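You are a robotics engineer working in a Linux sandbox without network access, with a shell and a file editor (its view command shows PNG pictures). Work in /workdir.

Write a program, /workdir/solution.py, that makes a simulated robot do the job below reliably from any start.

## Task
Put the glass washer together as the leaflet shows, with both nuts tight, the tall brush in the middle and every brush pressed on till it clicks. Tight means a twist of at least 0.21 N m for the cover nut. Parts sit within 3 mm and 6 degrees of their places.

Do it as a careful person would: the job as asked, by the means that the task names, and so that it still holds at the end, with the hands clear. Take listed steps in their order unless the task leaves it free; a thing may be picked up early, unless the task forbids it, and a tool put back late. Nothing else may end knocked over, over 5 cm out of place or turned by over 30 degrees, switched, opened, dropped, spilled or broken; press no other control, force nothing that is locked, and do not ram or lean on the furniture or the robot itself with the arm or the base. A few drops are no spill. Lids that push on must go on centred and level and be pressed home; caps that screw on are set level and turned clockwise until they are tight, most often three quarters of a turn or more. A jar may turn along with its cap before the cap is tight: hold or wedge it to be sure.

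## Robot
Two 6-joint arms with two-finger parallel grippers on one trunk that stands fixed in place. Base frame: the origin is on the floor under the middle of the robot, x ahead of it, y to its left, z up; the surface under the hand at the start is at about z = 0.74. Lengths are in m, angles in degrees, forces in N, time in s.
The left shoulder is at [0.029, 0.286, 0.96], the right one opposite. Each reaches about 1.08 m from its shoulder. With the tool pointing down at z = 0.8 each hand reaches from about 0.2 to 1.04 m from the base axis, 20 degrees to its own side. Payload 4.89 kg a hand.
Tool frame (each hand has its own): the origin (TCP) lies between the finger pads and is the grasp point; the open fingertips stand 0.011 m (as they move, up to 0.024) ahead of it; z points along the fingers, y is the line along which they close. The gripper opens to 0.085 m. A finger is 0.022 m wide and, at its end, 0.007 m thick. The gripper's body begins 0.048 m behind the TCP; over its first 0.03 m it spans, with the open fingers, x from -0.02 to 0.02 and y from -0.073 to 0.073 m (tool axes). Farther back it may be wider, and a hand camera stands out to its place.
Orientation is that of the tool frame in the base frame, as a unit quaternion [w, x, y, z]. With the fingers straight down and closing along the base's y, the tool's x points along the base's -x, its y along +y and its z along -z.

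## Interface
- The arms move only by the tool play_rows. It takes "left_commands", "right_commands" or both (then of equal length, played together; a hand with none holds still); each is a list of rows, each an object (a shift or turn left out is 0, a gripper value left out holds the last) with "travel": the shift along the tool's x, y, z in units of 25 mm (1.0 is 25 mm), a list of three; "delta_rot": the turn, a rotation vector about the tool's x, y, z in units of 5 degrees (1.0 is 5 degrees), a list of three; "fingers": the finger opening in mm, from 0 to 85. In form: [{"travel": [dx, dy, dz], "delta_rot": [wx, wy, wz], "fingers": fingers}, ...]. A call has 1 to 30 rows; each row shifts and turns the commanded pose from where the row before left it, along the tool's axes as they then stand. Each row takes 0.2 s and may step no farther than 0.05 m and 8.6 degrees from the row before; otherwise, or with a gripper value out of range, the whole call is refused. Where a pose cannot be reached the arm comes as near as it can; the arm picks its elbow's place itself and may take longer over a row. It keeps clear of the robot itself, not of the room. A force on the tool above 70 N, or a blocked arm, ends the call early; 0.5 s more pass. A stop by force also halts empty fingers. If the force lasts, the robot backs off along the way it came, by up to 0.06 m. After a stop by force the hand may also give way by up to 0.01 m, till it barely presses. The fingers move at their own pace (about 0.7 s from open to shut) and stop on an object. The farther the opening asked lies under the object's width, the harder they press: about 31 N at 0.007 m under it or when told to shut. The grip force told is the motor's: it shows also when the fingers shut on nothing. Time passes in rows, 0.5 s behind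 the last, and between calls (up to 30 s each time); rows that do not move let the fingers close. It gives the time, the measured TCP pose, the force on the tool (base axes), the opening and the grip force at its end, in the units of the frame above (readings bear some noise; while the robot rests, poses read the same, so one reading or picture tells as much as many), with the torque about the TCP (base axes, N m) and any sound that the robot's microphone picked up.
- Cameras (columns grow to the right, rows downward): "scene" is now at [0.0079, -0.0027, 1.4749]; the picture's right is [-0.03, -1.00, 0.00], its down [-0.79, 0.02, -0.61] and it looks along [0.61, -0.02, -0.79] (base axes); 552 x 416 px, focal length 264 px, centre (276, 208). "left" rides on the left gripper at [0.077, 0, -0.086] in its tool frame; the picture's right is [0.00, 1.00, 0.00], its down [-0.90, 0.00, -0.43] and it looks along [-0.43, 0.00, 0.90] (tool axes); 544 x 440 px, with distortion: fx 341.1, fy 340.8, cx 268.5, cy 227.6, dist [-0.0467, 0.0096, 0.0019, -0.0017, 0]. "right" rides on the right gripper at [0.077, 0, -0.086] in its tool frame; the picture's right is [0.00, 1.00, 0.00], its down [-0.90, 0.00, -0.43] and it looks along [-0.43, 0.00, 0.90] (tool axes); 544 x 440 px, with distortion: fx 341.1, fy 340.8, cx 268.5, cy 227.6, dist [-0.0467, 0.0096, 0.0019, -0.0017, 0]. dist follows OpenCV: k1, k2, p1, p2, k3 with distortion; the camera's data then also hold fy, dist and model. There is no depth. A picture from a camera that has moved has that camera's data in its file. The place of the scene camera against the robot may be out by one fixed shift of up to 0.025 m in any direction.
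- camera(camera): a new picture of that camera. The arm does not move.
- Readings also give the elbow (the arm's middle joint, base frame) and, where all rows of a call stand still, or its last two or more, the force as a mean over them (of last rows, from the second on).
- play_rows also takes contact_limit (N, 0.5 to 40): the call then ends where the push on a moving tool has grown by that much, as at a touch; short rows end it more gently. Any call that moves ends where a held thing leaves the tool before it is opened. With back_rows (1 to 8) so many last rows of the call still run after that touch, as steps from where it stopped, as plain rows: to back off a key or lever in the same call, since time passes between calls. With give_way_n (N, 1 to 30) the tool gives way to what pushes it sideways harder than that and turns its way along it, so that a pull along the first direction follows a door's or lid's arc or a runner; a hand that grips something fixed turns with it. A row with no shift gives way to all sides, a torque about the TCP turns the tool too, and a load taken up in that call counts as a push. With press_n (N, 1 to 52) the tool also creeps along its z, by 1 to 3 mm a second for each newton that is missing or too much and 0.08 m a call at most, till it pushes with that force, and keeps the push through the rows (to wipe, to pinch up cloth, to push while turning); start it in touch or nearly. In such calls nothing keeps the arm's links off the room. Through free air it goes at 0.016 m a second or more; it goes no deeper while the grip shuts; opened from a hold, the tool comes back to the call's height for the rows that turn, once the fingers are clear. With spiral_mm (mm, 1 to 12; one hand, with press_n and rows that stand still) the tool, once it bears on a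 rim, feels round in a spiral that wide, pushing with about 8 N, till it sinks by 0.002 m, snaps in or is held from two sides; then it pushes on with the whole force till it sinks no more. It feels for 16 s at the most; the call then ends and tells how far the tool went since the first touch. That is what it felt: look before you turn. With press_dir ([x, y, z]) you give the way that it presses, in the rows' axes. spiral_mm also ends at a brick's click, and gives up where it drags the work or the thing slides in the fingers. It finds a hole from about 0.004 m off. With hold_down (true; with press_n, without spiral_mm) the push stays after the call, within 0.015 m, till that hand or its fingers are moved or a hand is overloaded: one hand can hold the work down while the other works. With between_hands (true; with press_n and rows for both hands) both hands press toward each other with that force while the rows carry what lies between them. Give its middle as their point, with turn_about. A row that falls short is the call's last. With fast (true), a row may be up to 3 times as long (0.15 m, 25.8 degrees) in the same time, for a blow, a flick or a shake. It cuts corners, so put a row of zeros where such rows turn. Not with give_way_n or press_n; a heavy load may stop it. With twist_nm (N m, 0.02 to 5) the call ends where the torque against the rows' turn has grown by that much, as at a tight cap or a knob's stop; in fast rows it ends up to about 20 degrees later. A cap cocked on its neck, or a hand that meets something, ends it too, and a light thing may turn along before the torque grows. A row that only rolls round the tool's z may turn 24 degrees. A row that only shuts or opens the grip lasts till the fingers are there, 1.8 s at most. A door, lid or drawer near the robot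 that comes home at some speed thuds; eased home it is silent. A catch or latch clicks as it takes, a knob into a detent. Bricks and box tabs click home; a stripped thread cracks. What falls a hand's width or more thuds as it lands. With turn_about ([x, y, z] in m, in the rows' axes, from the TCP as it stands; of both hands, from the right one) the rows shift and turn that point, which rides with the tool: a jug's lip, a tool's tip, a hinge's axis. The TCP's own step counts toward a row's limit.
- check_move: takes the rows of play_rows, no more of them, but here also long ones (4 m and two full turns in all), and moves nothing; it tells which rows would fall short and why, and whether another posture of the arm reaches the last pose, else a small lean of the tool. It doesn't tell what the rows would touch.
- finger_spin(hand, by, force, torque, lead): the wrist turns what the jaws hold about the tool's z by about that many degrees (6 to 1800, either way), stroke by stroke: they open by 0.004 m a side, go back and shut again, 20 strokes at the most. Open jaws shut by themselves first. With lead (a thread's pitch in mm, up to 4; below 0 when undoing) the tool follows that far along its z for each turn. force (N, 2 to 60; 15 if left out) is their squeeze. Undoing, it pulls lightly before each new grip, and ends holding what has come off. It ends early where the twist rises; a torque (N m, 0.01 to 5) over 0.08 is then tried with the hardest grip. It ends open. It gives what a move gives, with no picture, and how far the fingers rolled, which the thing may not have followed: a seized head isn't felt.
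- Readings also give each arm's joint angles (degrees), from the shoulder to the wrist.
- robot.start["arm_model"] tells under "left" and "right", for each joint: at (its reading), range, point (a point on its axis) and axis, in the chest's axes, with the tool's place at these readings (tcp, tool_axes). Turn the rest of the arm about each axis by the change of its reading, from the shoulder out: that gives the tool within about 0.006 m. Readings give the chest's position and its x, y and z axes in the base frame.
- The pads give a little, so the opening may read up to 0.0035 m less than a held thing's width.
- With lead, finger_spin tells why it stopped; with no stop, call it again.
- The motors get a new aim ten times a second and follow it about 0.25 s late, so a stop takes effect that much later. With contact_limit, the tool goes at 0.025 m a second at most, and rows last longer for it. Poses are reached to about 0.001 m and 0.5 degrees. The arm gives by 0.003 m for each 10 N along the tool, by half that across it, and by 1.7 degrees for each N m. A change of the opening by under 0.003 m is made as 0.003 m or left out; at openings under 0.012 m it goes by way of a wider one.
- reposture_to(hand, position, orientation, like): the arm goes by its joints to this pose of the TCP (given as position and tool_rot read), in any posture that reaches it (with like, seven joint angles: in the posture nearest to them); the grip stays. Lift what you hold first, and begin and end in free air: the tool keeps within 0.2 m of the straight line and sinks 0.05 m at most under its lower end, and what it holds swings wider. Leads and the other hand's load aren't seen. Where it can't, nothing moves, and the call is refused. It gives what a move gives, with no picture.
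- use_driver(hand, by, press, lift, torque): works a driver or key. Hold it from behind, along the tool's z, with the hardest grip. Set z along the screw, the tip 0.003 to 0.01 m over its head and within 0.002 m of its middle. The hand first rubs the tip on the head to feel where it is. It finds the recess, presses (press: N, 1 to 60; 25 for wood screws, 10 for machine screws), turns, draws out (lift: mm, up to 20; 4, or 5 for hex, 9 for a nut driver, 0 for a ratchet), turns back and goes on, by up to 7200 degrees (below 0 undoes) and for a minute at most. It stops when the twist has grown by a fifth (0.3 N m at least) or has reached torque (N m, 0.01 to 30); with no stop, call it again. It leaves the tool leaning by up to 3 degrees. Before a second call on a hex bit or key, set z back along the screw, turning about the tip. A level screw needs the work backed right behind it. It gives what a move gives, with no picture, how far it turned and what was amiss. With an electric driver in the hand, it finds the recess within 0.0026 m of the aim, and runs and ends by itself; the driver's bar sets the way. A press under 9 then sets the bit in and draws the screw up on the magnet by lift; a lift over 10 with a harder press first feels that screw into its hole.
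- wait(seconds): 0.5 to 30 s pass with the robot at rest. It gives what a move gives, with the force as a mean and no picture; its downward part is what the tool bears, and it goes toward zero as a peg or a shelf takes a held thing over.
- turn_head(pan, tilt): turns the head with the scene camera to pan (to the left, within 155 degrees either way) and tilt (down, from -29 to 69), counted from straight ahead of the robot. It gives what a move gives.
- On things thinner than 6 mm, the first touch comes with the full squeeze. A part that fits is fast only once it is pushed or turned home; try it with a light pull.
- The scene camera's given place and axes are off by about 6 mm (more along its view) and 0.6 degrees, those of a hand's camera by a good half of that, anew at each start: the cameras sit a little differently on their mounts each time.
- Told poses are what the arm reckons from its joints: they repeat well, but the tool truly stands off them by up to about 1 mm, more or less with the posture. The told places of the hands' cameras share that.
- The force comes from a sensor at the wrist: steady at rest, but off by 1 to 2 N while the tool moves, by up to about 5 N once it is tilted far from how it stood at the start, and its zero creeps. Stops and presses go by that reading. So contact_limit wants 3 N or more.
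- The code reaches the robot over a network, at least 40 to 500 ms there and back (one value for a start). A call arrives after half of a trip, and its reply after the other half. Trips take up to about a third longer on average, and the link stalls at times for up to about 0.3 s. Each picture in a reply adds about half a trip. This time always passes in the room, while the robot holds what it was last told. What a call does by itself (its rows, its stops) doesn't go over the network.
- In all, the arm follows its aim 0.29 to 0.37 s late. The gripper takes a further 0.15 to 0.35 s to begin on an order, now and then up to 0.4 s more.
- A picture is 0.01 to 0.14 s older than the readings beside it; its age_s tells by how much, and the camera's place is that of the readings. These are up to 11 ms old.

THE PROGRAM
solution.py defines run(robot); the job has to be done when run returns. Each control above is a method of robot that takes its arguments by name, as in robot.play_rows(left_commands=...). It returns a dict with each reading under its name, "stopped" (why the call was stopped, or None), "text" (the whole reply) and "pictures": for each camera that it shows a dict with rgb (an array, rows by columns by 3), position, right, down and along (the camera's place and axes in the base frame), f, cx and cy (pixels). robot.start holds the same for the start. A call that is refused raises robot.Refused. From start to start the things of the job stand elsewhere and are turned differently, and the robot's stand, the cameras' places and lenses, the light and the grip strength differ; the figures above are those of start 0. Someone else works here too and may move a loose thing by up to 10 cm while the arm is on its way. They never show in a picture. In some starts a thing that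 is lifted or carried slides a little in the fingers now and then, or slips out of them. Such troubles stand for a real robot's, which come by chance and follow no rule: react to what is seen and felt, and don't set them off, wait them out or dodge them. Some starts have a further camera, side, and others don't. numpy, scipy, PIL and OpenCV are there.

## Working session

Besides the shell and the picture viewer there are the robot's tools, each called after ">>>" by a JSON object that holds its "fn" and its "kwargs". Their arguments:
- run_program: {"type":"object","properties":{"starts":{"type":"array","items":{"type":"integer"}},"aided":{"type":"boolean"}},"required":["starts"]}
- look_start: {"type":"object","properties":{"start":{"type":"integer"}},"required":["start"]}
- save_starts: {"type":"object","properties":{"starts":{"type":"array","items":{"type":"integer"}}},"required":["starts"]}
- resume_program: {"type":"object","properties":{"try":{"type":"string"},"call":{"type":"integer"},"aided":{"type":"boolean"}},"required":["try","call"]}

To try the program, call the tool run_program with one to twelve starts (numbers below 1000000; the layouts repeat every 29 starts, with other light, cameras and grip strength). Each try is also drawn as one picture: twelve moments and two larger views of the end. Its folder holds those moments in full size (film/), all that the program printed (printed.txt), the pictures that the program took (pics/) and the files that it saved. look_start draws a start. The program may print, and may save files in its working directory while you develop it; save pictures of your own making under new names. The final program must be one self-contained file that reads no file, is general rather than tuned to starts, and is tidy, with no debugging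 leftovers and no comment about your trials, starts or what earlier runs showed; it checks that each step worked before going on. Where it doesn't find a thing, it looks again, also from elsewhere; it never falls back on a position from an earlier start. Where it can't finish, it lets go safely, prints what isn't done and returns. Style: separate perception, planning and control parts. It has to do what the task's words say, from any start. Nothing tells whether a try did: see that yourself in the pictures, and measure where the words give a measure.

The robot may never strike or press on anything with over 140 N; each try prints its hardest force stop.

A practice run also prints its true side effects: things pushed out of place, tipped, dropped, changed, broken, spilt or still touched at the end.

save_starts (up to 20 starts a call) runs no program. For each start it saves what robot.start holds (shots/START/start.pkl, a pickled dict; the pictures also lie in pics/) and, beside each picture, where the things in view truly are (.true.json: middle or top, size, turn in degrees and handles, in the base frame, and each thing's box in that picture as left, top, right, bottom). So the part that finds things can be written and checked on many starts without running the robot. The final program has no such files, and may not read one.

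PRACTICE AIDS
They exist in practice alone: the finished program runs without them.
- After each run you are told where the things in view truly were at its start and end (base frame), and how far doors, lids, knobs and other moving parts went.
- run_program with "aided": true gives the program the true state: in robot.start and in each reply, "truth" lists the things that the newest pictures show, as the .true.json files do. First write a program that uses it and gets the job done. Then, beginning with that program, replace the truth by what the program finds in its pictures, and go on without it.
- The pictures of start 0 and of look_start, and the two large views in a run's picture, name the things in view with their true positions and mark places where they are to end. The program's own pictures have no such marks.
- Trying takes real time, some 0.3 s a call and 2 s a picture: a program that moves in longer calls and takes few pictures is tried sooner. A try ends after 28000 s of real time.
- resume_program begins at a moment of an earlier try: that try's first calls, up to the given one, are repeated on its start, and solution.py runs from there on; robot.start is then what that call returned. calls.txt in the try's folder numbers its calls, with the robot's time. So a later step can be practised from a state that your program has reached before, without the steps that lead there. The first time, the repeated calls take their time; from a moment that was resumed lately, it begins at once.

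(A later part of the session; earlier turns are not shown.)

```bash
cd /workdir; cat src/p3_planning.py
```

```text
# ======================================================================================
# Planning
# ======================================================================================

class Arm:
    """The kinematics of one arm, from the robot's own model."""
    LINK_RADIUS = 0.055
    SPARE = np.radians([6.5] * 6 + [1.5])       # the joints keep this far from the ends of their ranges

    def __init__(self, start, side):
        model = start["arm_model"][side]
        chest = Frame(start["chest position"], np.array(start["chest axes"]).T)
        self.points = chest(model["point"])
        self.axes = np.array(model["axis"]) @ chest.axes.T
        self.tool = chest @ Frame(model["tcp"], np.array(model["tool_axes"]).T)
        self.yaw = pose_of(self.tool, 0.0)[3]
        self.limits = np.radians(np.array(model["range"]).T - model["at"])
        self.moving = self.axes.any(axis=1)
        self.readings = np.array(model["at"])
        self.refused = []       # poses that the robot could not reach after all

    def rough_yaw(self, readings):
        """The tool's yaw at these joint readings, good enough to count its whole turns."""
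        return self.yaw + self.axes[[0, -1], 2] @ (readings - self.readings)[[0, -1]]

    def _forward(self, angles):
        """Joint places, joint axes, tool places and tool axes for rows of joint turns."""
        rotation, shift = np.tile(np.eye(3), (len(angles), 1, 1)), np.zeros((len(angles), 3))
        places, axes = [], []
        for point, axis, angle in zip(self.points, self.axes, angles.T):
            places.append(rotation @ point + shift)
            axes.append(rotation @ axis)
            rotation = rotation @ Rotation.from_rotvec(np.outer(angle, axis)).as_matrix()
            shift = places[-1] - rotation @ point
        return np.stack(places, 1), np.stack(axes, 1), rotation @ self.tool.origin + shift, rotation @ self.tool.axes

    def solve(self, poses):
        """For each pose: whether the arm reaches it, and points along its forearm and wrist."""
        wanted = np.array([tool_frame(p).axes for p in poses])
        angles = np.zeros((len(poses), len(self.points)))
        angles[:, -1] = np.radians(poses[:, 3] - self.yaw) * self.axes[-1, 2]
        for _ in range(14):
            places, axes, tool, tool_axes = self._forward(angles)
            error = np.c_[poses[:, :3] - tool, Rotation.from_matrix(wanted @ tool_axes.swapaxes(1, 2)).as_rotvec()]
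            slopes = np.concatenate([np.cross(axes, tool[:, None] - places), axes], axis=2)
            step = slopes @ np.linalg.solve(slopes.swapaxes(1, 2) @ slopes + 1e-4 * np.eye(6), error[..., None])
            angles += step[..., 0] / np.maximum(np.abs(step).max(axis=1) / 0.4, 1)
        within = np.minimum(angles - self.limits[0], self.limits[1] - angles) > self.SPARE
        reached = (np.abs(error).max(axis=1) < 0.001) & within[:, self.moving].all(axis=1)
        for refused in self.refused:
            reached &= ~alike(poses, refused)
        joints = np.concatenate([places[:, 3:6], (tool - 0.24 * tool_axes[..., 2])[:, None]], axis=1)
        links = np.linspace(joints[:, :-1], joints[:, 1:], 8, axis=2)
        return reached, links.reshape(len(poses), -1, 3)


def body_of(gap, load=None):
    """Points on the hand and on its load, in the tool's frame."""
    hand = hand_points(round(gap, 3))
    return hand if load is None else np.vstack([hand, load.points[::3]])


def inland(point):
    """Whether what falls there stays on the table and within reach."""
    return 0.33 < point[0] < 0.85 and abs(point[1]) < 0.55


def ways(start, goal, height_cost):
    """Waypoints up, across and down, straight or by one corner, the cheapest first."""
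    corners = np.vstack([circle(radius, centre=goal[:2], count=12) for radius in (0.2, 0.3)])
    options = []
    for z in np.arange(min(start[2], goal[2]), 1.25, 0.025):
        first, last = at_height(start, max(start[2], z)), at_height(goal, max(goal[2], z))
        options.append((z, [start, first, last, goal]))
        for corner in filter(inland, corners):
            before, after = (np.linalg.norm(corner[:2] - end[:2]) for end in (start, goal))
            via = np.r_[corner[:2], (first + (last - first) * before / (before + after))[2:]]
            options.append((z, [start, first, via, last, goal]))

    def cost(option):
        z, way = option
        return np.linalg.norm(np.diff(way, axis=0)[:, :3], axis=1).sum() + height_cost * z + 0.05 * len(way)
    return [way for _, way in sorted(options, key=cost)]


def poses_along(way, shift, angle):
    """Poses after the first waypoint, no farther apart than that. Each leg has one at least."""
    poses = []
    for start, end in zip(way, way[1:]):
        count = max(np.linalg.norm(end[:3] - start[:3]) / shift, np.abs(end[3:] - start[3:]).sum() / angle, 1)
        poses += list(np.linspace(start, end, int(np.ceil(count)) + 1)[1:])
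    return np.array(poses)


class Space:
    """The room that an arm has among some points."""
    AMPLE, CLEAR = 0.03, 0.022

    def __init__(self, arm, points):
        self.arm, self.tree = arm, cKDTree(points)

    def _distance(self, points, limit=AMPLE):
        return np.minimum(self.tree.query(points, distance_upper_bound=limit)[0], limit).min(axis=-1)

    def _arm_room(self, poses):
        reached, links = self.arm.solve(poses)
        return reached, self._distance(links, self.AMPLE + Arm.LINK_RADIUS) - Arm.LINK_RADIUS

    def room(self, poses, body):
        """How near the arm and the body on its tool come to a point at these poses; -1 if out of reach."""
        reached, arm_room = self._arm_room(np.array(poses))
        return min(*arm_room, *(self._distance(tool_frame(p)(body)) for p in poses)) if reached.all() else -1.0

    def best(self, options):
        """Of (cost, poses, body, choice) options, the choice with the best balance of room and cost."""
        best, best_merit = None, -np.inf
        for cost, poses, body, choice in sorted(options, key=lambda option: option[0]):
            if -cost <= best_merit:
                break
            room = self.room(poses, body)
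            merit = min(room / 0.015 - 1, 0) - cost
            if room > 0.002 and merit > best_merit:
                best, best_merit = choice, merit
        return best, best_merit

    def _risk(self, poses, needs, body, limit):
        """Grows with the room that is lacking along the poses. Not worked out beyond the limit."""
        risk = 0.0
        for tool_pose, need in zip(poses[::-1], needs[::-1]):
            risk += (max(need - self._distance(tool_frame(tool_pose)(body)), 0) / 0.016) ** 2
            if risk >= limit:
                return risk
        reached, arm_room = self._arm_room(poses)
        under_way = np.linalg.norm(poses[:, :3] - poses[0, :3], axis=1) > 0.05
        return risk + np.sum(under_way & ~reached) + np.sum((np.maximum(needs - arm_room, 0) / 0.016) ** 2)

    def route(self, start, goal, body, height_cost):
        """The cheapest way that is clear, else the one most nearly so, else None.

        Near its ends a way needs no more room than those have themselves.
        """
        ends = np.array([start, goal])
        reached, arm_rooms = self._arm_room(ends)
        if not reached[1]:
            return None
        end_rooms = np.minimum([self._distance(tool_frame(end)(body)) for end in ends], arm_rooms)
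        best, least = None, 1.0
        for way in ways(start, goal, height_cost):
            poses = poses_along(way, 0.02, 12)
            away = np.linalg.norm(poses[:, None, :2] - ends[:, :2], axis=2)
            needs = np.minimum((end_rooms - 0.002 + 0.15 * away).min(axis=1), self.CLEAR)
            risk = self._risk(poses, needs, body, least)
            if risk < least:
                best, least = way[1:], risk
            if least < 0.05:
                break
        return best


# --------------------------------------------------------------------------------------
# Grips
# --------------------------------------------------------------------------------------

@dataclass
class Handling:
    """How a kind of part is held and put on."""
    width: float        # between the pads
    height: float       # of the grip from above, over the part's foot
    opening: float      # of the fingers on their way to it
    release: float      # of the fingers as they leave it on the washer
    entry: float        # this far above its seat, it meets the tip of its pin, stud or shaft
    rest: float         # it has gone on once it is less than this above its seat
    play: tuple         # how it may move between the fingers: shifts, then turns in radians


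HANDLING = {GEAR: Handling(0.018, 0.037, 0.040, 0.036, 0.021, 0.007, (0.004, 0.001, 0.004, 0, 0, 0)),
            COVER: Handling(0.012, 0.031, 0.034, 0.030, 0.046, 0.008, (0.003, 0.001, 0.004, 0.02, 0.02, 0.02)),
            NUT: Handling(0.029, 0.0265, 0.046, 0.044, 0.017, 0.012, (0.003, 0.001, 0.003, 0, 0, 0)),
            **{brush: Handling(0.052, brush.height - 0.022, 0.072, 0.066, 0.018, 0.0125,
                               (0.0015, 0.0005, 0.002, 0.005, 0.005, 0)) for brush in BRUSHES}}
SIDE_PLAY = (0.004, 0, 0.004, 0, 0.03, 0)
SIDE_GRIP = 0.070       # a lying brush is taken this far from its top, which leaves the top free
LEAN = 40               # any more, and the camera would come too near the table
YAWS = np.arange(-195, 196, 15)


@dataclass
class Grip:
    """How a hand takes a thing: it comes along its fingers from `approach` away."""
    pose: np.ndarray
    opening: float
    approach: float

    @property
    def above(self):
        return advanced(self.pose, -self.approach)

    @property
    def way(self):
        return np.linspace(self.pose, self.above, 4)

    def is_like(self, other):
        apart = np.abs(self.pose - other.pose) @ [1, 1, 0, 0.0005, 0.001, 0.001]
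        return apart < 0.008 and self.opening == other.opening


def whole_turns(yaw, period=360):
    """The angles like this one that a wrist may have."""
    return [angle for angle in wrap(yaw, period) + np.arange(-360, 361, period) if abs(angle) < 250]


def slanted(tool_pose, usual, axis):
    """A tool pose that suits a thing whose axis is as usual, swung round to suit this axis."""
    return pose_of(Frame(tool_pose[:3], swung(usual, axis) @ tool_frame(tool_pose).axes), tool_pose[3])


def top_grips(thing, handling):
    ribs, yaws = ((-0.07, 0.07), whole_turns(thing.frame.yaw, 180)) if thing.shape is COVER else ([0], YAWS)
    for rib, yaw, pitch in product(ribs, yaws, (0, -10, 10, -18, 18)):
        place = thing.frame([0, rib, handling.height + abs(pitch) / 8000])
        yield abs(yaw) / 900 + abs(pitch) / 40, slanted(pose(place, yaw, pitch), UP, thing.frame.axes[:, 2])


def side_grips(brush, handling):
    """Grips near the top, or facing the foot, leave the other hand no room: they serve to move the brush."""
    axis = brush.frame.axes[:, 2]
    shifts = {0: 0, 0.012: 0.06, 0.024: 0.12, -0.02: 1.2, -0.04: 1.3}
    leans = [(0, 0), *((lean, 0) for lean in (12, -12, 25, -25)), *((0, lean) for lean in (12, -12, 25, -25))]
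    for shift, skew, lean, facing in product(shifts, (0, -4, 4, -7, 7), leans, (0, 180)):
        place = brush.frame([0, 0, brush.shape.height - SIDE_GRIP - shift]) + 0.002 * UP
        cost = max(shifts[shift], facing / 150) + abs(skew) / 25 + abs(sum(lean)) / 20
        for yaw in whole_turns(heading(axis) + facing + skew):
            yield cost, slanted(pose(place, yaw, *lean), axis * (1 - UP), axis)


def righting_grips(thing, handling):
    """At best the fingers close across the axis and lean toward its top, so that leaning back sets it up."""
    axis, waist = thing.frame.axes[:, 2], thing.frame([0, 0, WAISTS.get(thing.shape, thing.shape.height / 2)])
    for yaw, pitch in product(whole_turns(heading(axis), 15 if thing.shape is NUT else 180), np.linspace(-LEAN, LEAN, 7)):
        ahead, across, _ = axis @ turn("z", yaw)
        if pitch * ahead < 0.01:
            grip = advanced(pose(waist, yaw, pitch), 0.0075 - fingertip(handling.width))
            lowest = tool_frame(grip)(np.vstack(finger_solids(handling.width)))[:, 2].min()
            cost = abs(yaw) / 900 + 0.6 * (1 - abs(pitch) / LEAN) + 2 * min(abs(across), 1.3 - abs(across))
            yield cost, raised(grip, max(thing.floor + 0.003 - lowest, 0))


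def grips(thing):
    """The ways to take a thing, each with a cost. Leaning and narrow ones serve where room or reach is short."""
    handling = HANDLING[thing.shape]
    kind = side_grips if thing.lies else righting_grips if thing.tumbled else top_grips
    approach = 0.075 if thing.lies else 0.09 if thing.shape is COVER else 0.06
    for cost, grip in kind(thing, handling):
        yield cost, Grip(grip, handling.opening, approach)
        yield cost + (0.1 if thing.lies else 0.4), Grip(grip, handling.opening - 0.010, approach)


def between_pads(load):
    """A brush shifted till its axis passes midway between the pads."""
    foot, axis = load.frame.origin, load.frame.axes[:, 2]
    nearest = foot - axis * np.dot(foot, axis)
    return Thing(load.shape, Frame(foot - nearest * [0, 1, 0], load.frame.axes))


def held_by_top(shape):
    return Thing(shape, Frame([0, 0, HANDLING[shape].height], turn("y", 180)))


def posing(load, target, yaw, pitch=0.0, roll=0.0):
    """The tool pose, near those angles, that brings the load, given in the tool's frame, to the target."""
    axes = tool_frame(pose([0, 0, 0], yaw, pitch, roll)).axes
    axes = swung(axes @ load.frame.axes[:, 2], target.axes[:, 2]) @ axes
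    if load.shape is COVER:
        axes = turn("z", wrap(target.yaw - heading(axes @ load.frame.axes[:, 0]), 180)) @ axes
    return pose_of(Frame(target.origin - axes @ load.frame.origin, axes), yaw)


def taking_pose(side, brush):
    """Where that hand takes a brush by its top, which the other hand holds slanting up toward it."""
    swing = heading(brush.frame.axes[:, 2]) - 90 * SIDES[side]
    return posing(held_by_top(brush.shape), brush.frame, swing, 0, -45 * SIDES[side])


# --------------------------------------------------------------------------------------
# The scene
# --------------------------------------------------------------------------------------

TABLE_TOP = box(np.arange(0.2, 1.1, 0.01), np.arange(-0.75, 0.75, 0.01), [TABLE])


class Scene:
    """What stands where, and which moves of the hands fit among it."""
    HANDOVER_GAP, HANDOVER_APPROACH = 0.080, 0.08

    def __init__(self):
        self.loose = []         # the things on the table, but for the washer
        self.base = {}          # the washer's frame as each arm reckons it
        self.filled = []        # the seats that have their part
        self.failed = []        # the poses of grips that came to nothing

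    def washer_shape(self, but=None):
        return washer_shape(*(seat for seat in self.filled if seat is not but))

    def washer(self, hand, but=None):
        return Thing(self.washer_shape(but), self.base[hand.side])

    def things(self, hand, but=None):
        washer = [self.washer(hand, but)] if self.base else []
        return [*washer, *(thing for thing in self.loose if thing is not but)]

    def pieces(self, hand, but=None):
        """The things, with the washer taken apart."""
        parts = [Thing(seat.shape, self.seat_frame(hand, seat)) for seat in self.filled]
        return [Thing(washer_shape(), self.base[hand.side]), *parts, *self.things(hand, but)[1:]]

    def add(self, hand, thing):
        """Takes note of a part. If it has fallen right onto a seat it stays there, unless it needs pressing."""
        for seat in SEATS:
            if seat.shape is thing.shape and seat not in self.filled and seat.shape not in BRUSHES:
                off = self.seat_frame(hand, seat).inverse @ thing.frame
                if off.tilt < 7 and np.hypot(*off.origin[:2]) < 0.004 and off.origin[2] < HANDLING[seat.shape].rest:
                    self.filled.append(seat)
                    return
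        self.loose.append(thing)

    def stock(self):
        """How many things of each shape should be on the table."""
        return Counter([LEAFLET, self.washer_shape(), *(seat.shape for seat in SEATS if seat not in self.filled)])

    def move_washer(self, hand, frame):
        """Takes note that, as this hand reckons, the washer now stands there."""
        self.base = self.base or dict.fromkeys(SIDES, frame)
        old = self.base[hand.side]
        change = upright(*frame.origin, old.yaw + wrap(frame.yaw - old.yaw, 90)) @ old.inverse
        self.base = {side: change @ base for side, base in self.base.items()}

    def seat_frame(self, hand, seat):
        return self.base[hand.side] @ seat.frame

    def space(self, hand, but=None, above=TABLE, further=()):
        points = np.vstack([np.zeros((0, 3)), *(thing.points for thing in self.things(hand, but)), *further])
        return Space(hand.arm, points[points[:, 2] >= above])

    def plan_route(self, hand, other, goal, gap):
        """A load is carried low, so that it comes to no harm if it falls."""
        space = self.space(hand, further=[TABLE_TOP, tool_frame(other.aim)(body_of(other.gap, other.load))])
        return space.route(hand.aim, goal, body_of(gap, hand.load), 8.0 if hand.load else 0.1)

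    def plan_grip(self, hand, thing, like=None):
        """The best grip for that hand, and its merit; `like` is one to keep to if it still serves."""
        options = []
        for cost, grip in grips(thing):
            cost += 0.5 * sum(alike(grip.pose, failed) for failed in self.failed)
            cost += 0 if like is None else np.abs(grip.pose - like.pose) @ [2, 2, 0, 0.01, 0.01, 0.01]
            if thing.shape is not COVER or self._can_place(hand, thing, grip):
                options.append((cost, grip.way, body_of(grip.opening), grip))
        return self.space(hand, thing).best(options)

    def _can_place(self, hand, thing, grip):
        """What is lying or astray does not go to its seat in this grip."""
        load = Thing(thing.shape, tool_frame(grip.pose).inverse @ thing.frame)
        return thing.lies or thing.astray or self.plan_placing(hand, load, grip.pose[3], thing)[0] is not None

    def plan_pick(self, hands, things):
        """Which of these things to take next, with which hand and how."""
        plans = []
        for thing, hand in product(things, hands):
            grip, merit = self.plan_grip(hand, thing)
            across = max(-SIDES[hand.side] * thing.middle[1], -0.05)
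            plans.append((merit - 3 * across - 0.2 * np.linalg.norm(hand.aim[:2] - thing.middle[:2]), thing, hand, grip))
        for _, thing, hand, grip in sorted(plans, key=lambda plan: -plan[0]):
            if grip and self._can_place(hand, thing, grip):
                return thing, hand, grip
        return None

    def plan_placing(self, hand, load, near_yaw, but=None):
        """The free seat for the load and the yaw at which the hand best sets it there, and their merit."""
        seats = [seat for seat in SEATS if seat.shape is load.shape and seat not in self.filled]
        options = []
        for seat in seats if self.filled else seats[:1]:
            place = self.seat_frame(hand, seat)
            for yaw in whole_turns(posing(load, place, 0.0)[3], 180) if load.shape is COVER else YAWS:
                way = [raised(posing(load, place, yaw), height) for height in (0, 0.03, 0.06)]
                options.append(((abs(yaw - near_yaw) + abs(yaw)) / 900, way, body_of(HANDLING[load.shape].release), (seat, yaw)))
        return self.space(hand, but, TABLE + seats[0].frame.origin[2] + 0.002).best(options)

    def plan_tightening(self, hands, seat):
        """A hand, the first if it serves, and its pose round the nut, where it has room to turn."""
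        plans = []
        for rank, hand in enumerate(hands):
            place = self.seat_frame(hand, seat)([0, 0, HANDLING[NUT].height + 0.0025])
            options = [(rank / 4 + abs(yaw - 15) / 900, [pose(place, yaw + by) for by in range(-185, 16, 25)],
                        body_of(HANDLING[NUT].opening), (hand, pose(place, yaw))) for yaw in YAWS]
            plans.append(self.space(hand, seat, TABLE + seat.frame.origin[2] + 0.002).best(options))
        return max(plans, key=lambda plan: plan[1])[0]

    def plan_handover(self, giver, taker):
        """The giver's pose at a free spot low over the table, with the brush slanting up toward the taker."""
        def cost(spot):
            x, y, lift, swing = spot
            way = sum(np.linalg.norm(end[:2] - [x, y]) for end in (giver.aim, self.base[taker.side].origin))
            return way + abs(x - 0.58) + abs(y) + 8 * lift + abs(swing) / 150

        if giver.load.frame([0, 0, giver.load.shape.height])[0] > -0.055:
            return None
        spaces = [self.space(hand, further=[TABLE_TOP]) for hand in (giver, taker)]
        bodies = body_of(self.HANDOVER_GAP, giver.load), body_of(self.HANDOVER_GAP)
        spots = product(np.arange(0.42, 0.8, 0.04), np.arange(-0.36, 0.37, 0.04), (0, 0.05, 0.12, 0.22), (0, -30, 30))
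        for x, y, lift, swing in sorted(spots, key=cost):
            yaw = swing - 90 * SIDES[giver.side]
            brush = Thing(giver.load.shape, upright(x, y, TABLE + 0.045 + lift, yaw) @ Frame([0, 0, 0], turn("y", 45)))
            poses = posing(giver.load, brush.frame, yaw, 45), taking_pose(taker.side, brush)
            if all(space.room([p, advanced(p, -self.HANDOVER_APPROACH)], body) > Space.CLEAR
                   for space, p, body in zip(spaces, poses, bodies)):
                apart = Space(taker.arm, tool_frame(poses[0])(body_of(self.HANDOVER_GAP))).room(poses[1:], bodies[1])
                return poses[0] if apart > 0.004 else None
        return None

    def plan_put_down(self, hand):
        """The pose that sets the load down as nearly right as can be, at a free spot toward the middle."""
        load, options = hand.load, []
        body = body_of(HANDLING[load.shape].opening, load)
        for yaw in hand.aim[3] + np.array([0, -90, 90]):
            axes = tool_frame(pose([0, 0, 0], yaw)).axes
            axis = axes @ load.frame.axes[:, 2]
            axes = swung(axis, axis * (1 - UP) if load.lies else UP, LEAN) @ axes
            spot = pose_of(Frame(UP * (TABLE - (load.points @ axes[2]).min()), axes), yaw)
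            for x, y in product(np.arange(0.38, 0.82, 0.03), np.arange(-0.51, 0.52, 0.03)):
                spot = np.r_[x, y, spot[2:]]
                cost = np.hypot(*spot[:2] - hand.aim[:2]) + 0.7 * np.hypot(x - 0.58, y) + abs(yaw - hand.aim[3]) / 450
                options.append((cost, [spot, raised(spot, 0.04), advanced(spot, -0.06)], body, spot))
        return self.space(hand).best(options)[0]
```

```bash
cd /workdir; cat src/p4_control.py
```

```text
# ======================================================================================
# Control
# ======================================================================================

class Trouble(Exception):
    """A step went wrong in a way that looking again and retrying may mend."""


class Link:
    """The robot's calls, with its newest readings and the sounds heard so far."""

    def __init__(self, robot):
        self.robot, self.readings, self.sounds = robot, dict(robot.start), ""

    def call(self, name, **arguments):
        try:
            reply = getattr(self.robot, name)(**arguments)
        except self.robot.Refused as refusal:
            raise Trouble(f"the robot refused a call: {refusal}") from None
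        self.readings.update(reply)
        self.sounds += str(reply.get("heard") or "")
        return reply


class Hand:
    """One arm with its gripper and camera.

    Rows continue from the commanded pose, which the robot does not report. `aim` is the
    estimate of it, kept true by the measured pose after each move.
    """
    ROW_SHIFT, ROW_TURN, CALL_ROWS = 0.045, 8.0, 30
    GIVE = 0.0004       # how far the aim lies beyond the tool for each newton of push

    def __init__(self, link, side):
        self.link, self.side = link, side
        self.arm = Arm(link.readings, side)
        self.aim = self.measured
        self.mount = Mount(link.readings["pictures"][side], tool_frame(self.aim))
        self.load = None        # the thing held, in the tool's frame

    def _reading(self, name):
        return self.link.readings[f"{self.side}_{name}"]

    @property
    def measured(self):
        w, x, y, z = self._reading("tool_rot")
        frame = Frame(self._reading("position"), Rotation.from_quat([x, y, z, w]).as_matrix())
        return pose_of(frame, self.arm.rough_yaw(self._reading("joint angles")))

    @property
    def gap(self):
        return self._reading("finger_gap")

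    @property
    def squeezes(self):
        return self._reading("grasp_force") > 8

    def holds(self, shape):
        return self.squeezes and -0.004 < self.gap - HANDLING[shape].width < 0.003

    def look(self):
        return View(self.link.call("camera", camera=self.side)["pictures"][self.side], self.mount, self.gap)

    def _rows(self, poses):
        frames = [tool_frame(p) for p in [self.aim, *poses]]
        changes = [before.inverse @ after for before, after in zip(frames, frames[1:])]
        return [{"travel": (change.origin / 0.025).tolist(),
                 "delta_rot": (Rotation.from_matrix(change.axes).as_rotvec(degrees=True) / 5).tolist()}
                for change in changes]

    def _play(self, rows, **options):
        """Tells why the rows ended early, or nothing if they did not."""
        reply = self.link.call("play_rows", **{f"{self.side}_commands": rows}, **options)
        stop = reply["stopped"] or ("out of reach" if "out of reach" in reply["text"] else "")
        if stop:
            self.aim = self.measured
        return stop

    def _follow(self, waypoints, fingers=None, **options):
        """Plays the way through the waypoints, gently with a load. Tells why it ended early, if it did."""
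        pace = 0.55 if self.load else 1.0
        poses = poses_along([self.aim, *waypoints], self.ROW_SHIFT * pace, self.ROW_TURN * pace)
        for first in range(0, len(poses), self.CALL_ROWS):
            part = poses[first:first + self.CALL_ROWS]
            rows = self._rows(part)
            if fingers is not None and first == 0:
                rows[0]["fingers"] = fingers * 1000
            stop = self._play(rows, **options)
            if stop == "out of reach":
                self.arm.refused.append(part[-1])
            if stop:
                return stop
            self.aim = part[-1]
        return ""

    def reaches(self, *waypoints):
        """Asks the robot whether the way is in reach, and remembers where it is not."""
        poses = poses_along([self.aim, *waypoints], 0.03, 15)
        poses = poses[::-int(np.ceil(len(poses) / self.CALL_ROWS))][::-1]
        reply = self.link.call("check_move", **{f"{self.side}_commands": self._rows(poses)})
        short = re.search(r"would fall short\D*(\d+)", reply["text"])
        if short:
            self.arm.refused.append(poses[int(short[1]) - 1])
        return not short

    def move(self, *waypoints, fingers=None, tolerance=0.004):
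        """Goes through free air, and mends the end pose if it is off by more than the tolerance."""
        for _ in range(3):
            stop = self._follow(waypoints, fingers)
            if stop:
                raise Trouble(f"the {self.side} hand did not get there: {stop}")
            if self.load and not self.squeezes:
                raise Trouble(f"the {self.side} hand has lost the {self.load.shape.name}")
            error = self.measured - self.aim
            shift, angle = np.linalg.norm(error[:3]), np.abs(error[3:]).max()
            self.aim = self.aim + error * np.repeat([1 if shift > 0.0013 else 0.35, 1 if angle > 0.7 else 0.35], 3)
            if shift < tolerance and angle < 0.7:
                return
            waypoints, fingers = waypoints[-1:], None

    def feel_to(self, goal, limit=5.0):
        """Goes slowly in a straight line. Tells whether it touched something on the way."""
        start = self.aim
        stop = self._follow([goal], contact_limit=limit)
        if "force on the tool changed" in stop:
            way = goal - start
            self.aim = start + way * np.dot(self.measured[:3] - start[:3], way[:3]) / np.dot(way[:3], way[:3])
        elif stop:
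            raise Trouble(f"the {self.side} hand was stopped: {stop}")
        return bool(stop)

    def back_out(self, distance):
        """Draws back along the fingers, as far as it can."""
        self._follow([advanced(self.aim, -distance)])

    def rise_to(self, z):
        """Goes straight up to that height, as far as it can."""
        if self.aim[2] < z:
            self._follow([at_height(self.aim, z)])

    def set_fingers(self, gap):
        """Whatever they held is no longer counted as a load."""
        self.load = None
        self._play([{"fingers": min(gap, OPEN) * 1000}])

    def grip(self, shape):
        """Shuts the fingers firmly on a thing of that shape. Tells whether they hold it."""
        self.set_fingers(HANDLING[shape].width - 0.010)
        return self.holds(shape)

    def clasp(self):
        """Shuts the fingers on whatever is between them. Tells whether there is something."""
        self.set_fingers(0)
        return self.squeezes and self.gap > 0.008

    def press(self, force, rows=3, spiral=None):
        """Presses straight down, feeling round for a hole if a spiral's width is given, and eases off."""
        options = {"spiral_mm": spiral * 1000} if spiral else {}
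        if not self._play([{}] * rows, press_n=force, press_dir=(-tool_frame(self.aim).axes[2]).tolist(), **options):
            self.aim = raised(self.measured, -self.GIVE * force)
        self.ease()

    def ease(self):
        """Takes the downward push off the tool."""
        push = self._reading("force")[2]
        if push > 2:
            self.rise_to(self.aim[2] + self.GIVE * (push - 1))

    def screw(self, degrees, torque, pitch):
        """Turns what is between the fingers, clockwise for positive degrees. Tells whether it got that tight."""
        lead = np.sign(degrees) * pitch * 1000
        stop = self.link.call("finger_spin", hand=self.side, by=degrees, force=15, torque=torque, lead=lead)["stopped"] or ""
        self.aim = self.measured
        if "nothing" in stop:
            raise Trouble(f"the {self.side} hand has nothing to turn")
        return "rose to the torque" in stop
```

```bash
cd /workdir; cat src/p5_job.py
```

```text
# ======================================================================================
# The job
# ======================================================================================

class Job:
    TRIES = 8
    NUT_TORQUE, NUT_PITCH = 0.32, 0.00125
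    SURVEYS = [((0.40, 0.66), (0.44, 0.14), 0), ((0.30, 0.53, 0.74), (0.56, 0.30, 0.02), 0),
               ((0.36, 0.62), (0.50, 0.22, -0.06), -50)]        # the camera's x and y, the hand's yaw

    def __init__(self, robot):
        self.link = Link(robot)
        self.hands = [Hand(self.link, side) for side in SIDES]  # the one at work comes first
        self.scene = Scene()
        self.to_do = list(SEATS)
        self.ready = False

    # --- moving about ----------------------------------------------------------------

    def other(self, hand):
        return next(other for other in self.hands if other is not hand)

    def go(self, hand, goal, fingers=None, tolerance=0.004):
        """Moves a hand by a clear way that is in reach. Tells whether there is one."""
        for _ in range(4):
            way = self.scene.plan_route(hand, self.other(hand), goal, max(hand.gap, fingers or 0))
            if way is None:
                break
            if hand.reaches(*way):
                hand.move(*way, fingers=fingers, tolerance=tolerance)
                return True
        return False

    def park(self, hand):
        homes = [pose([x, y * SIDES[hand.side], 1.10]) for x, y in ((0.40, 0.62), (0.48, 0.58), (0.55, 0.62))]
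        if not alike(homes, hand.aim).any() and not any(self.go(hand, home, tolerance=0.01) for home in homes):
            raise Trouble(f"the {hand.side} hand cannot get out of the way")

    def set_to_work(self, hand):
        self.hands = [hand, self.other(hand)]
        self.park(self.hands[1])

    def travel(self, hand, goal, fingers=None):
        self.set_to_work(hand)
        if not self.go(hand, goal, fingers):
            raise Trouble(f"the {hand.side} hand finds no clear way")

    def views_from(self, hand, *places):
        """A picture from each place, which is a list of poses, if one of these is free."""
        self.set_to_work(hand)
        space = self.scene.space(hand)
        return [hand.look() for poses in places
                if any(space.room([p], body_of(OPEN)) > 0.02 and self.go(hand, p, OPEN, 0.01) for p in poses)]

    # --- finding things --------------------------------------------------------------

    def survey(self, number):
        """Pictures of the whole table; each number has its own places."""
        xs, ys, yaw = self.SURVEYS[number % len(self.SURVEYS)]
        views = []
        for hand in list(self.hands):
            sign = SIDES[hand.side]
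            spots = [(x, y * sign, 1.18) for row, y in enumerate(ys) for x in xs[::(-1) ** row]]
            views += self.views_from(hand, *([viewing_pose(spot, 0, yaw * sign, -15)] for spot in spots))
        return views

    def take_stock(self, views, first=0):
        """Finds everything anew in the views of a survey, and makes the others while anything is missing."""
        scene = self.scene
        hints = [thing for thing in scene.things(self.hands[0]) if not thing.astray]
        found = [thing for thing in hints if thing.shape is LEAFLET]
        for number in range(len(self.SURVEYS)):
            missing = scene.stock() - Counter(thing.shape for thing in found)
            if missing:
                found += search(missing, self.survey(first + number) if number else views, found, hints)
        LOG("stock", self, found)
        scene.loose = [thing for thing in found if thing.shape is not scene.washer_shape()]
        washers = [thing for thing in found if thing not in scene.loose]
        if washers:
            scene.move_washer(self.hands[0], washers[0].frame)
        elif not self.ready:
            raise Trouble("the base is not to be seen")

    def view_spot(self, hand, spot, *angles):
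        """Pictures of a spot from nearby, one for each yaw and pitch."""
        places = ([viewing_pose(spot, distance, *pair) for distance in (0.26, 0.30, 0.34, 0.40)] for pair in angles)
        return self.views_from(hand, *places)

    def view_washer(self, hand, *angles):
        return self.view_spot(hand, self.scene.base[hand.side]([0, 0, 0.03]), *angles)

    def examine(self, guess):
        """Looks from all round for a part near the guess, and sees how it rests. Returns it, or None."""
        hand = max(self.hands, key=lambda hand: SIDES[hand.side] * guess.middle[1])
        views = self.view_spot(hand, guess.middle, (120, 0), (0, 10), (0, -30), (-120, 0))
        known = self.scene.pieces(hand, guess)
        thing = search_astray(guess.shape, guess.middle, views, known) if len(views) > 1 else None
        LOG("examined", hand, guess, thing, len(views))
        return thing

    def find_strays(self, views, before):
        """Examines the parts that are not where they were before, and the likely places of missing ones."""
        scene = self.scene
        for thing in [thing for thing in scene.loose if thing.shape in HANDLING and not taken(thing, before)]:
            seen = self.examine(thing)
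            if seen and seen.astray:
                scene.loose[scene.loose.index(thing)] = seen
        for shape in (scene.stock() - Counter(thing.shape for thing in scene.loose)).elements():
            if shape in HANDLING:
                guesses = suspects(shape, views, scene.pieces(self.hands[0]))[:3]
                seen = next(filter(None, map(self.examine, guesses)), None)
                if seen:
                    scene.add(self.hands[0], seen)

    def get_ready(self):
        """Finds the base, calibrates both cameras on it, and then finds the rest."""
        scene = self.scene
        for hand in self.hands:
            hand.rise_to(1.08)
        views = self.survey(0)
        own = {hand: [view for view in views if view.mount is hand.mount] for hand in self.hands}
        for hand in self.hands:
            hand.mount.balance(own[hand])
        self.take_stock(views)
        bases, close = {}, []
        for hand in list(self.hands):
            sign = SIDES[hand.side]
            around = self.view_washer(hand, (70 * sign, 0), (0, -25), (0, 15), (-70 * sign, 10), (-140 * sign, -10))
            base = calibrate(hand.mount, scene.washer(hand), around + own[hand])
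            base = fit(base, around, reach=0.002)
            LOG("calibrated", hand, base)
            if not base.shows(0.85, 1.2):
                raise Trouble("the base is not where it was seen")
            bases[hand.side] = base.frame
            close += around
        self.take_stock(views + close)
        quarter = turn_to_studs(base, close)
        scene.base = {side: frame @ quarter for side, frame in bases.items()}
        self.ready = True

    def inspect(self, seat=None):
        """Sees where the washer stands now, and that this seat has its part. Brushes are felt instead."""
        scene, first, missed = self.scene, self.hands[0], 0
        for hand, near in [(first, first.aim[3]), (first, 50), (first, -50), (self.other(first), 0)]:
            across_corner = near + wrap(scene.base[hand.side].yaw + 45 - near, 90)
            for view in self.view_washer(hand, (across_corner, 0)):
                washer = fit_washer(scene.washer(hand), view, scene.loose)
                LOG("washer", hand, self, washer)
                if washer.shows(0.8, 0.15):
                    scene.move_washer(hand, washer.frame)
                    if seat is None or seat.shape in BRUSHES:
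                        return
                    place = scene.seat_frame(hand, seat)
                    play = (0.003, 0.003, HANDLING[seat.shape].rest, 0, 0, 0.02)
                    part = fit(Thing(seat.shape, place), [view], spread=play, reach=0.008)
                    LOG("part", hand, self, seat, part)
                    if part.shows(0.45, 0.25) and np.linalg.norm((part.frame.origin - place.origin)[:2]) < 0.008:
                        return
                    missed += 1
        if missed:
            scene.filled.remove(seat)
        raise Trouble(f"{seat.name} is not in its place" if missed else "the base is not where it was")

    # --- taking ----------------------------------------------------------------------

    def close_in(self, hand, thing, grip):
        """Hovers over the thing till the grip planned and the thing as seen from there agree."""
        for _ in range(4):
            self.travel(hand, grip.above, grip.opening)
            seen = fit(thing, [hand.look()], self.scene.pieces(hand, thing))
            LOG("pre", hand, thing, seen, grip)
            if not seen.shows(0.6, 0.2):
                raise Trouble(f"the {thing.shape.name} is not where it was seen")
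            thing.frame, planned = seen.frame, grip
            grip = self.scene.plan_grip(hand, thing, planned)[0]
            if grip is None:
                break
            if grip.is_like(planned):
                return grip
        raise Trouble(f"the {thing.shape.name} cannot be gripped")

    def take(self, hand, thing, grip):
        grip = self.close_in(hand, thing, grip)
        hand.move(advanced(grip.above, 0.01), tolerance=0.001)
        if not hand.reaches(grip.pose) or hand.feel_to(grip.pose):
            raise Trouble(f"the fingers do not get round the {thing.shape.name}")
        if not (hand.clasp() if thing.astray else hand.grip(thing.shape)):
            raise Trouble(f"the {thing.shape.name} was not gripped")
        load = Thing(thing.shape, tool_frame(hand.measured).inverse @ thing.frame)
        if thing.shape in BRUSHES:
            load = between_pads(load)
        elif not thing.astray:
            view = hand.look()
            seen = fit(thing, [view], self.scene.things(hand, thing), reach=0.006)
            LOG("gripped", hand, thing, seen, view)
            if seen.score < 0.45:
                raise Trouble(f"the {thing.shape.name} is not between the fingers as it should be")
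            load.frame = view.tool.inverse @ seen.frame
        if thing.astray and hand.feel_to(raised(hand.aim, 0.012), limit=12):
            raise Trouble(f"the {thing.shape.name} is stuck")
        hand.load = load

    def pick(self, things):
        """Takes up one of these things. Returns the hand that has it, or None if none can be gripped."""
        plan = self.scene.plan_pick(self.hands, things)
        if plan is None:
            return None
        thing, hand, grip = plan
        try:
            self.take(hand, thing, grip)
        except Trouble:
            self.scene.failed.append(grip.pose)
            raise
        finally:
            self.scene.loose.remove(thing)
        hand.move(raised(hand.aim, 0.025))
        return hand

    def check_load(self, hand):
        """Sees how the load sits in the fingers now. Returns the picture."""
        view, load = hand.look(), hand.load
        seen = fit_load(load, view, SIDE_PLAY if load.lies else HANDLING[load.shape].play)
        LOG("held", hand, load, seen, view)
        if seen.score < 0.45 or not hand.holds(load.shape):
            raise Trouble(f"the {load.shape.name} does not sit in the fingers as it should")
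        if load.shape is not GEAR or np.linalg.norm((seen.frame.origin - load.frame.origin) / [1.8, 1.8, 3]) > 0.001:
            hand.load = seen
        if (load.frame.inverse @ seen.frame).tilt > 11:
            raise Trouble(f"the {load.shape.name} has swung round between the pads")
        return view

    def hand_over(self, giver):
        """Passes a brush held by its side to the other hand, which takes it by its top."""
        taker, shape = self.other(giver), giver.load.shape
        gap, approach = Scene.HANDOVER_GAP, Scene.HANDOVER_APPROACH
        giving = self.scene.plan_handover(giver, taker)
        if giving is None:
            raise Trouble("there is no room to hand the brush over")
        self.travel(giver, giving)

        def taking():
            return taking_pose(taker.side, Thing(shape, tool_frame(giver.measured) @ giver.load.frame))
        if not self.go(taker, advanced(taking(), -approach), gap):
            raise Trouble(f"the {taker.side} hand finds no way to the brush")
        self.check_load(giver)
        taker.move(advanced(taking(), 0.01 - approach), tolerance=0.001)
        if taker.feel_to(taking()) or not taker.grip(shape):
            raise Trouble("the brush was not handed over")
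        taker.load = held_by_top(shape)
        giver.set_fingers(gap)
        giver.move(advanced(giver.aim, -approach))
        return taker

    # --- putting on ------------------------------------------------------------------

    def hover(self, hand, seat, yaw):
        """Brings the load right over its seat. Returns the pose at which it would be seated."""
        scene, entry = self.scene, HANDLING[seat.shape].entry
        self.travel(hand, raised(posing(hand.load, scene.seat_frame(hand, seat), yaw), entry + 0.015))
        view = self.check_load(hand)
        washer = fit(scene.washer(hand), [view], [*scene.loose, Thing(seat.shape, view.tool @ hand.load.frame)])
        LOG("base", hand, self, washer)
        shift = np.linalg.norm(washer.frame.origin - scene.base[hand.side].origin)
        if washer.seen > 0.1 and (washer.score < 0.4 or (washer.score > 0.85 and shift > 0.005)):
            raise Trouble("the base is not where it was")
        seated = posing(hand.load, scene.seat_frame(hand, seat), yaw)
        hand.move(raised(seated, entry + 0.010), tolerance=0.0006)
        return seated

    @staticmethod
    def slide_on(hand, seated):
        """Lowers the load, feeling for its pin, stud or shaft if it bears on it. Tells whether it went on."""
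        rest, spirals = seated[2] + HANDLING[hand.load.shape].rest, 0
        for _ in range(6):
            if not hand.feel_to(at_height(hand.aim, seated[2] - 0.012)):
                return False
            LOG("touch", hand, seated)
            before = hand.measured[2]
            if before < rest:
                return True
            hand.press(8)
            LOG("push", hand, seated)
            if hand.measured[2] > max(before - 0.002, rest):
                if spirals == 2:
                    return False
                hand.press(8, spiral=0.005)
                LOG("spiral", hand, seated)
                spirals += 1
                if np.linalg.norm(hand.measured[:2] - seated[:2]) > 0.007:
                    return False
        return False

    def click(self, hand):
        """Presses a brush on till it clicks. Tells whether it did, or else holds against a light pull."""
        for force in (22, 30, 38):
            hand.press(force, rows=6)
            LOG("press", hand)
            if "snap" in self.link.sounds:
                return True
        return hand.feel_to(raised(hand.aim, 0.006), limit=4)

    def put_on(self, shape):
        """Fetches a part of that shape and leaves it on a seat, which is returned."""
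        hand = self.pick([thing for thing in self.scene.loose if thing.shape is shape and not thing.astray])
        if hand is None:
            raise Trouble(f"no {shape.name} is to be had")
        if hand.load.lies:
            hand = self.hand_over(hand)
        plan = self.scene.plan_placing(hand, hand.load, hand.aim[3])[0]
        if plan is None:
            raise Trouble(f"there is no room to put the {shape.name} on")
        seat, yaw = plan
        for _ in range(3):
            seated = self.hover(hand, seat, yaw)
            self.link.sounds = ""
            if self.slide_on(hand, seated) and (shape not in BRUSHES or self.click(hand)):
                hand.ease()
                hand.set_fingers(HANDLING[shape].release)
                self.scene.filled.append(seat)
                hand.move(raised(hand.aim, 0.075))
                return seat
            hand.move(at_height(hand.aim, seated[2] + HANDLING[shape].entry + 0.015))
        raise Trouble(f"{seat.name} does not go on")

    def get_round(self, hand, spot):
        hand.move(raised(spot, 0.035), fingers=HANDLING[NUT].opening, tolerance=0.001)
        if hand.feel_to(spot):
            raise Trouble("the fingers do not get round the nut")

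    def is_down(self, hand, spot, seat):
        """Feels for the top of a nut with the fingertips."""
        gap = 0.012
        down = self.scene.seat_frame(hand, seat).origin[2] + NUT.height + fingertip(gap)
        hand.move(at_height(spot, down + 0.018))
        hand.set_fingers(gap)
        touched = hand.feel_to(at_height(spot, down - 0.005))
        height = hand.measured[2] - down
        LOG("top", hand, touched, round(height * 1000, 1))
        hand.move(at_height(spot, down + 0.045))
        return touched and height < 0.003

    def tighten(self, seat):
        """Screws a nut down. One that jams before it is down is undone by a turn for the next try."""
        plan = self.scene.plan_tightening(self.hands, seat)
        if plan is None:
            raise Trouble(f"there is no room to turn {seat.name}")
        hand, spot = plan
        self.travel(hand, raised(spot, 0.05), HANDLING[NUT].opening)
        self.get_round(hand, spot)
        for _ in range(12):
            tight = hand.screw(360, self.NUT_TORQUE, self.NUT_PITCH)
            LOG("screw", hand, spot)
            hand.move(spot, fingers=HANDLING[NUT].opening, tolerance=0.001)
            if tight and self.is_down(hand, spot, seat):
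                return
            if tight:
                self.get_round(hand, spot)
                hand.screw(-360, 2 * self.NUT_TORQUE, self.NUT_PITCH)
                break
        raise Trouble(f"{seat.name} does not get tight on the cover")

    def next_step(self):
        if not self.ready:
            self.get_ready()
            return
        begun = [seat for seat in self.to_do if seat in self.scene.filled]
        seat = begun[0] if begun else self.put_on(self.to_do[0].shape)
        self.inspect(seat)
        if seat.shape is NUT:
            self.tighten(seat)
            self.inspect(seat)
        self.to_do.remove(seat)
        LOG("done", self.hands[0], seat)

    # --- recovering ------------------------------------------------------------------

    def put_down(self, hand):
        """The load may hang lower than is known, so it is carried with some height to spare."""
        self.set_to_work(hand)
        hand.rise_to(hand.aim[2] + 0.05)
        spot = self.scene.plan_put_down(hand)
        if spot is None:
            raise Trouble(f"there is no room to put the {hand.load.shape.name} down")
        self.travel(hand, raised(spot, 0.06))
        hand.feel_to(raised(spot, -0.012))
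        hand.set_fingers(HANDLING[hand.load.shape].opening)
        hand.back_out(0.06)

    def free_hands(self):
        """Draws the hands back, and sets what they still hold on the table."""
        for hand in sorted(self.hands, key=lambda hand: hand.load is not None):
            if hand.load and hand.squeezes:
                self.put_down(hand)
            elif hand.load or hand.aim[2] < 0.98:
                hand.set_fingers(hand.gap + 0.012 if hand.squeezes else hand.gap)
                hand.back_out(0.06)
            hand.rise_to(0.98)

    def recover(self, attempt):
        """Frees the hands and finds everything anew. A part astray is taken up, for the next try to set down."""
        self.free_hands()
        if self.ready:
            before = [thing for thing in self.scene.loose if not thing.astray]
            views = self.survey(attempt)
            self.take_stock(views, attempt)
            self.find_strays(views, before)
            if self.pick([thing for thing in self.scene.loose if thing.astray]):
                raise Trouble("a part has fallen awry")
            self.inspect()

    def assemble(self):
        failures = 0
        while self.to_do:
            try:
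                if failures:
                    self.recover(failures - 1)
                self.next_step()
                failures = 0
            except Trouble as trouble:
                LOG("TROUBLE", trouble)
                failures += 1
                if failures == self.TRIES:
                    raise

    def stand_back(self, hand):
        """Leaves the hand well clear of the washer, facing it."""
        base = self.scene.base.get(hand.side)
        if base is None or not self.go(hand, viewing_pose(base.origin, 0.62, -70 * SIDES[hand.side], 12), OPEN, 0.01):
            self.park(hand)

    def clear_away(self):
        for _ in range(2):
            with suppress(Trouble):
                self.free_hands()
        for hand in self.hands:
            with suppress(Trouble):
                self.stand_back(hand)


def run(robot):
    job = Job(robot)
    try:
        job.assemble()
    except Trouble as trouble:
        print(f"Gave up because {trouble}. Not done: {', '.join(seat.name for seat in job.to_do)}.")
    job.clear_away()
```

```bash
cd /workdir; ls dev; cat dev/build.py dev/x_slip.py dev/t_case.py dev/sum.py dev/sum2.py dev/sub.py; ls runs | tail -15
```

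```text
build.py
cam0.py
collect.py
colstat.py
drops.py
dump.py
fit0.py
he0_L.npy
he0_R.npy
hooks.py
layouts.pkl
layouts.py
lib.py
meas.py
sheet.py
stats.py
sub.py
sum.py
sum2.py
t_astray.py
t_c.py
t_c2.py
t_cal.py
t_cal2.py
t_cal3.py
t_case.py
t_g.py
t_held.py
t_held2.py
t_paint.py
t_paint2.py
t_plan.py
t_survey.py
t_survey2.py
tmp_view.py
x_drop.py
x_reach.py
x_slip.py
xlib.py
import sys,glob,re
src=''.join(open(f).read() for f in sorted(glob.glob('/workdir/src/p*.py'),key=lambda f:f.replace('_','0')))
if 'final' in sys.argv: src=re.sub(r'^ *LOG\(.*\n','',src,flags=re.M)
else:
    src+=open('/workdir/dev/hooks.py').read()
    for f in sys.argv[1:]: src+='\n'+open(f).read()
compile(src,'solution.py','exec'); open('/workdir/solution.py','w').write(src); print(len(src.splitlines()),'lines')
# practice: the program opens its own fingers on the way to a seat, and has to recover
_I={'rng':None,'n':0}
_hover=Job.hover
def _hover2(j,hand,seat,yaw):
    if _I['rng'] is None: _I['rng']=np.random.default_rng(int(abs(j.scene.base['left'].origin[0])*1e6)+SEED)
    rng=_I['rng']; shape=seat.shape
    if rng.random()<CHANCE[shape.paint] and _I.get(len(j.scene.filled),0)<1:
        _I[len(j.scene.filled)]=1
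        goal=raised(posing(hand.load,j.scene.seat_frame(hand,seat),yaw),HANDLING[shape].entry+0.015)
        j.set_to_work(hand); way=j.scene.plan_route(hand,j.other(hand),goal,hand.gap)
        poses=poses_along([hand.aim,*way],0.025,4.4); k=max(len(poses)-1-int(rng.integers(0,7)),0)
        if k>6: hand._follow(list(poses[:k-5]))
        rows=hand._rows(poses[max(k-5,0) if k>6 else 0:k+1]); rows[max(len(rows)-2,0)]['fingers']=HANDLING[shape].width*1000+5
        hand._play(rows); hand.aim=hand.measured; hand._play([{}]*3)
        raise Trouble('INJECTED drop of %s, %d rows before the end'%(shape.name,len(poses)-1-k))
    return _hover(j,hand,seat,yaw)
Job.hover=_hover2
SEED=0
CHANCE={'cream':0.3,'teal':0.4,'yellow':0.6,'black':0.3}
exec(open('/workdir/dev/lib.py').read())
import re
class R: pass
def case(name,w):
    d=loadrun(name); k=int(name.split('start')[1]); lines=open(f'runs/{name}/log.txt').read().splitlines()
    i=[n for n,l in enumerate(lines) if ' examined ' in l][w]; l=lines[i]; p=int(re.search(r' p(\d+)\]',l)[1])
    m=re.search(r'examined \w (.*) \[(.*)\] \S+ n (\d)',l); sh=SH[m[1]]; spot=np.array(eval('['+m[2]+']')); V=d['V'][p-int(m[3])+1:p+1]
    r=R(); r.start=pickle.load(open(f'shots/{k%29}/start.pkl','rb')); j=Job(r); S=j.scene; S.base=d['base']
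    S.filled=[s for s in SEATS if any(x.endswith(' '+s.name) and ' done ' in x for x in lines[:i])]
    T={(q['name'],tuple(np.round(q['centre'],2))):q for v in d['V'][max(p-11,0):p+1] for q in v.truth}
    me=min((q for q in T.values() if NAMES[q['name']] is sh),key=lambda q:np.linalg.norm(q['centre']-spot))
    S.loose=[true_thing(q) for q in T.values() if q is not me and np.abs(S.base['left'].inverse(q['centre'])[:2]).max()>0.1]
    t=search_astray(sh,spot,V,S.pieces(j.hands[0]))
    return j,t,me,V
if __name__=='__main__':
  for a in sys.argv[1:]:
    name,w=a.split(':'); j,t,me,V=case(name,int(w)); print(a,t and (t.shape.name,'sc %.2f/%.1f tilt %.0f true %d'%(t.score,t.seen,t.frame.tilt,me['tilt']),((t.middle-me['centre'])*1000).round(1)))
    if t:
        j.scene.loose.append(t); t0=time.time(); pl=j.scene.plan_pick(j.hands,[t])
        print('   ',pl and (pl[1].side,pl[2].pose.round(3),pl[2].opening,'room %.1f'%(1000*j.scene.space(pl[1],t).room(pl[2].way,body_of(pl[2].opening))),'s %.0f'%(1000*t.frame.inverse(pl[2].pose[:3])[2])),'%.0fs'%(time.time()-t0))
import sys,glob,re
for f in sorted(glob.glob(f'/workdir/runs/{sys.argv[1]}_*/log.txt'),key=lambda f:int(f.split('start')[1].split('/')[0])):
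    print('==',f.split('/')[-2]); last=''
    for l in open(f):
        if ' pre ' in l: last=l[l.index(' pre ')+5:].split(' sc ')[0]
        if ' stock ' in l:
            if 'missing {}' not in l: print(l[:100].rstrip())
        elif 'TROUBLE' in l: print(l[:150].rstrip(),'<',last)
        elif '  !' in l and 'left the tool' not in l or 'END' in l or 'logfail' in l or 'Error' in l or (' route ' in l and 'None' in l): print(l[:210].rstrip())
import sys,glob,re
for f in sorted(glob.glob(f'/workdir/runs/{sys.argv[1]}_*/log.txt'),key=lambda f:int(f.split('start')[1].split('/')[0])):
    if len(sys.argv)>2 and f.split('start')[1].split('/')[0] not in sys.argv[2:]: continue
    out=[]; n=0
    for l in open(f):
        t=l[l.find(']')+2:].rstrip(); p=l[l.find(' p')+1:l.find(']')]
        if t.startswith('TROUBLE INJECTED'): out.append('\n  '+p+' INJ '+t.split('drop of ')[1].split(' rows')[0])
        elif t.startswith('TROUBLE a part has'): out.append('(up)')
        elif t.startswith('TROUBLE'): out.append('T:'+re.sub(r'the |did not get there: stopped in row|; commanded.*','',t[8:])[:48].strip()+';')
        elif t.startswith('examined'):
            m=re.search(r'n (\d) (None|moved.*sc (\S+) tilt (\d+) floor (\S+) astray (\d)( TRUE d=\[(.*)\] tilt (\d+))?)',t)
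            if m[2]=='None': out.append('E%s:-'%m[1])
            else:
                e=max(abs(float(x)) for x in m[8].split()) if m[8] else -1
                out.append('E%s:%s t%s/%s z%.0f e%.0f%s'%(m[1],m[3][:4],m[4],m[9],float(m[5]),e,'*' if m[6]=='1' else ''))
        elif 'Error' in l or 'logfail' in l: out.append(l[:200])
        elif t.startswith('END'): out.append('\n  '+t[:100])
    print(f.split('/')[-2],' '.join(out))
def sub(f,a,b):
    f='/workdir/src/'+f if not f.startswith('dev') else '/workdir/'+f
    s=open(f).read(); assert s.count(a)==1,(f,a,s.count(a)); open(f,'w').write(s.replace(a,b))
021_start5
021_start6
021_start7
021_start8
021_start9
022_start0
022_start1
022_start10
022_start11
022_start2
022_start3
022_start4
022_start5
022_start6
022_start7
```

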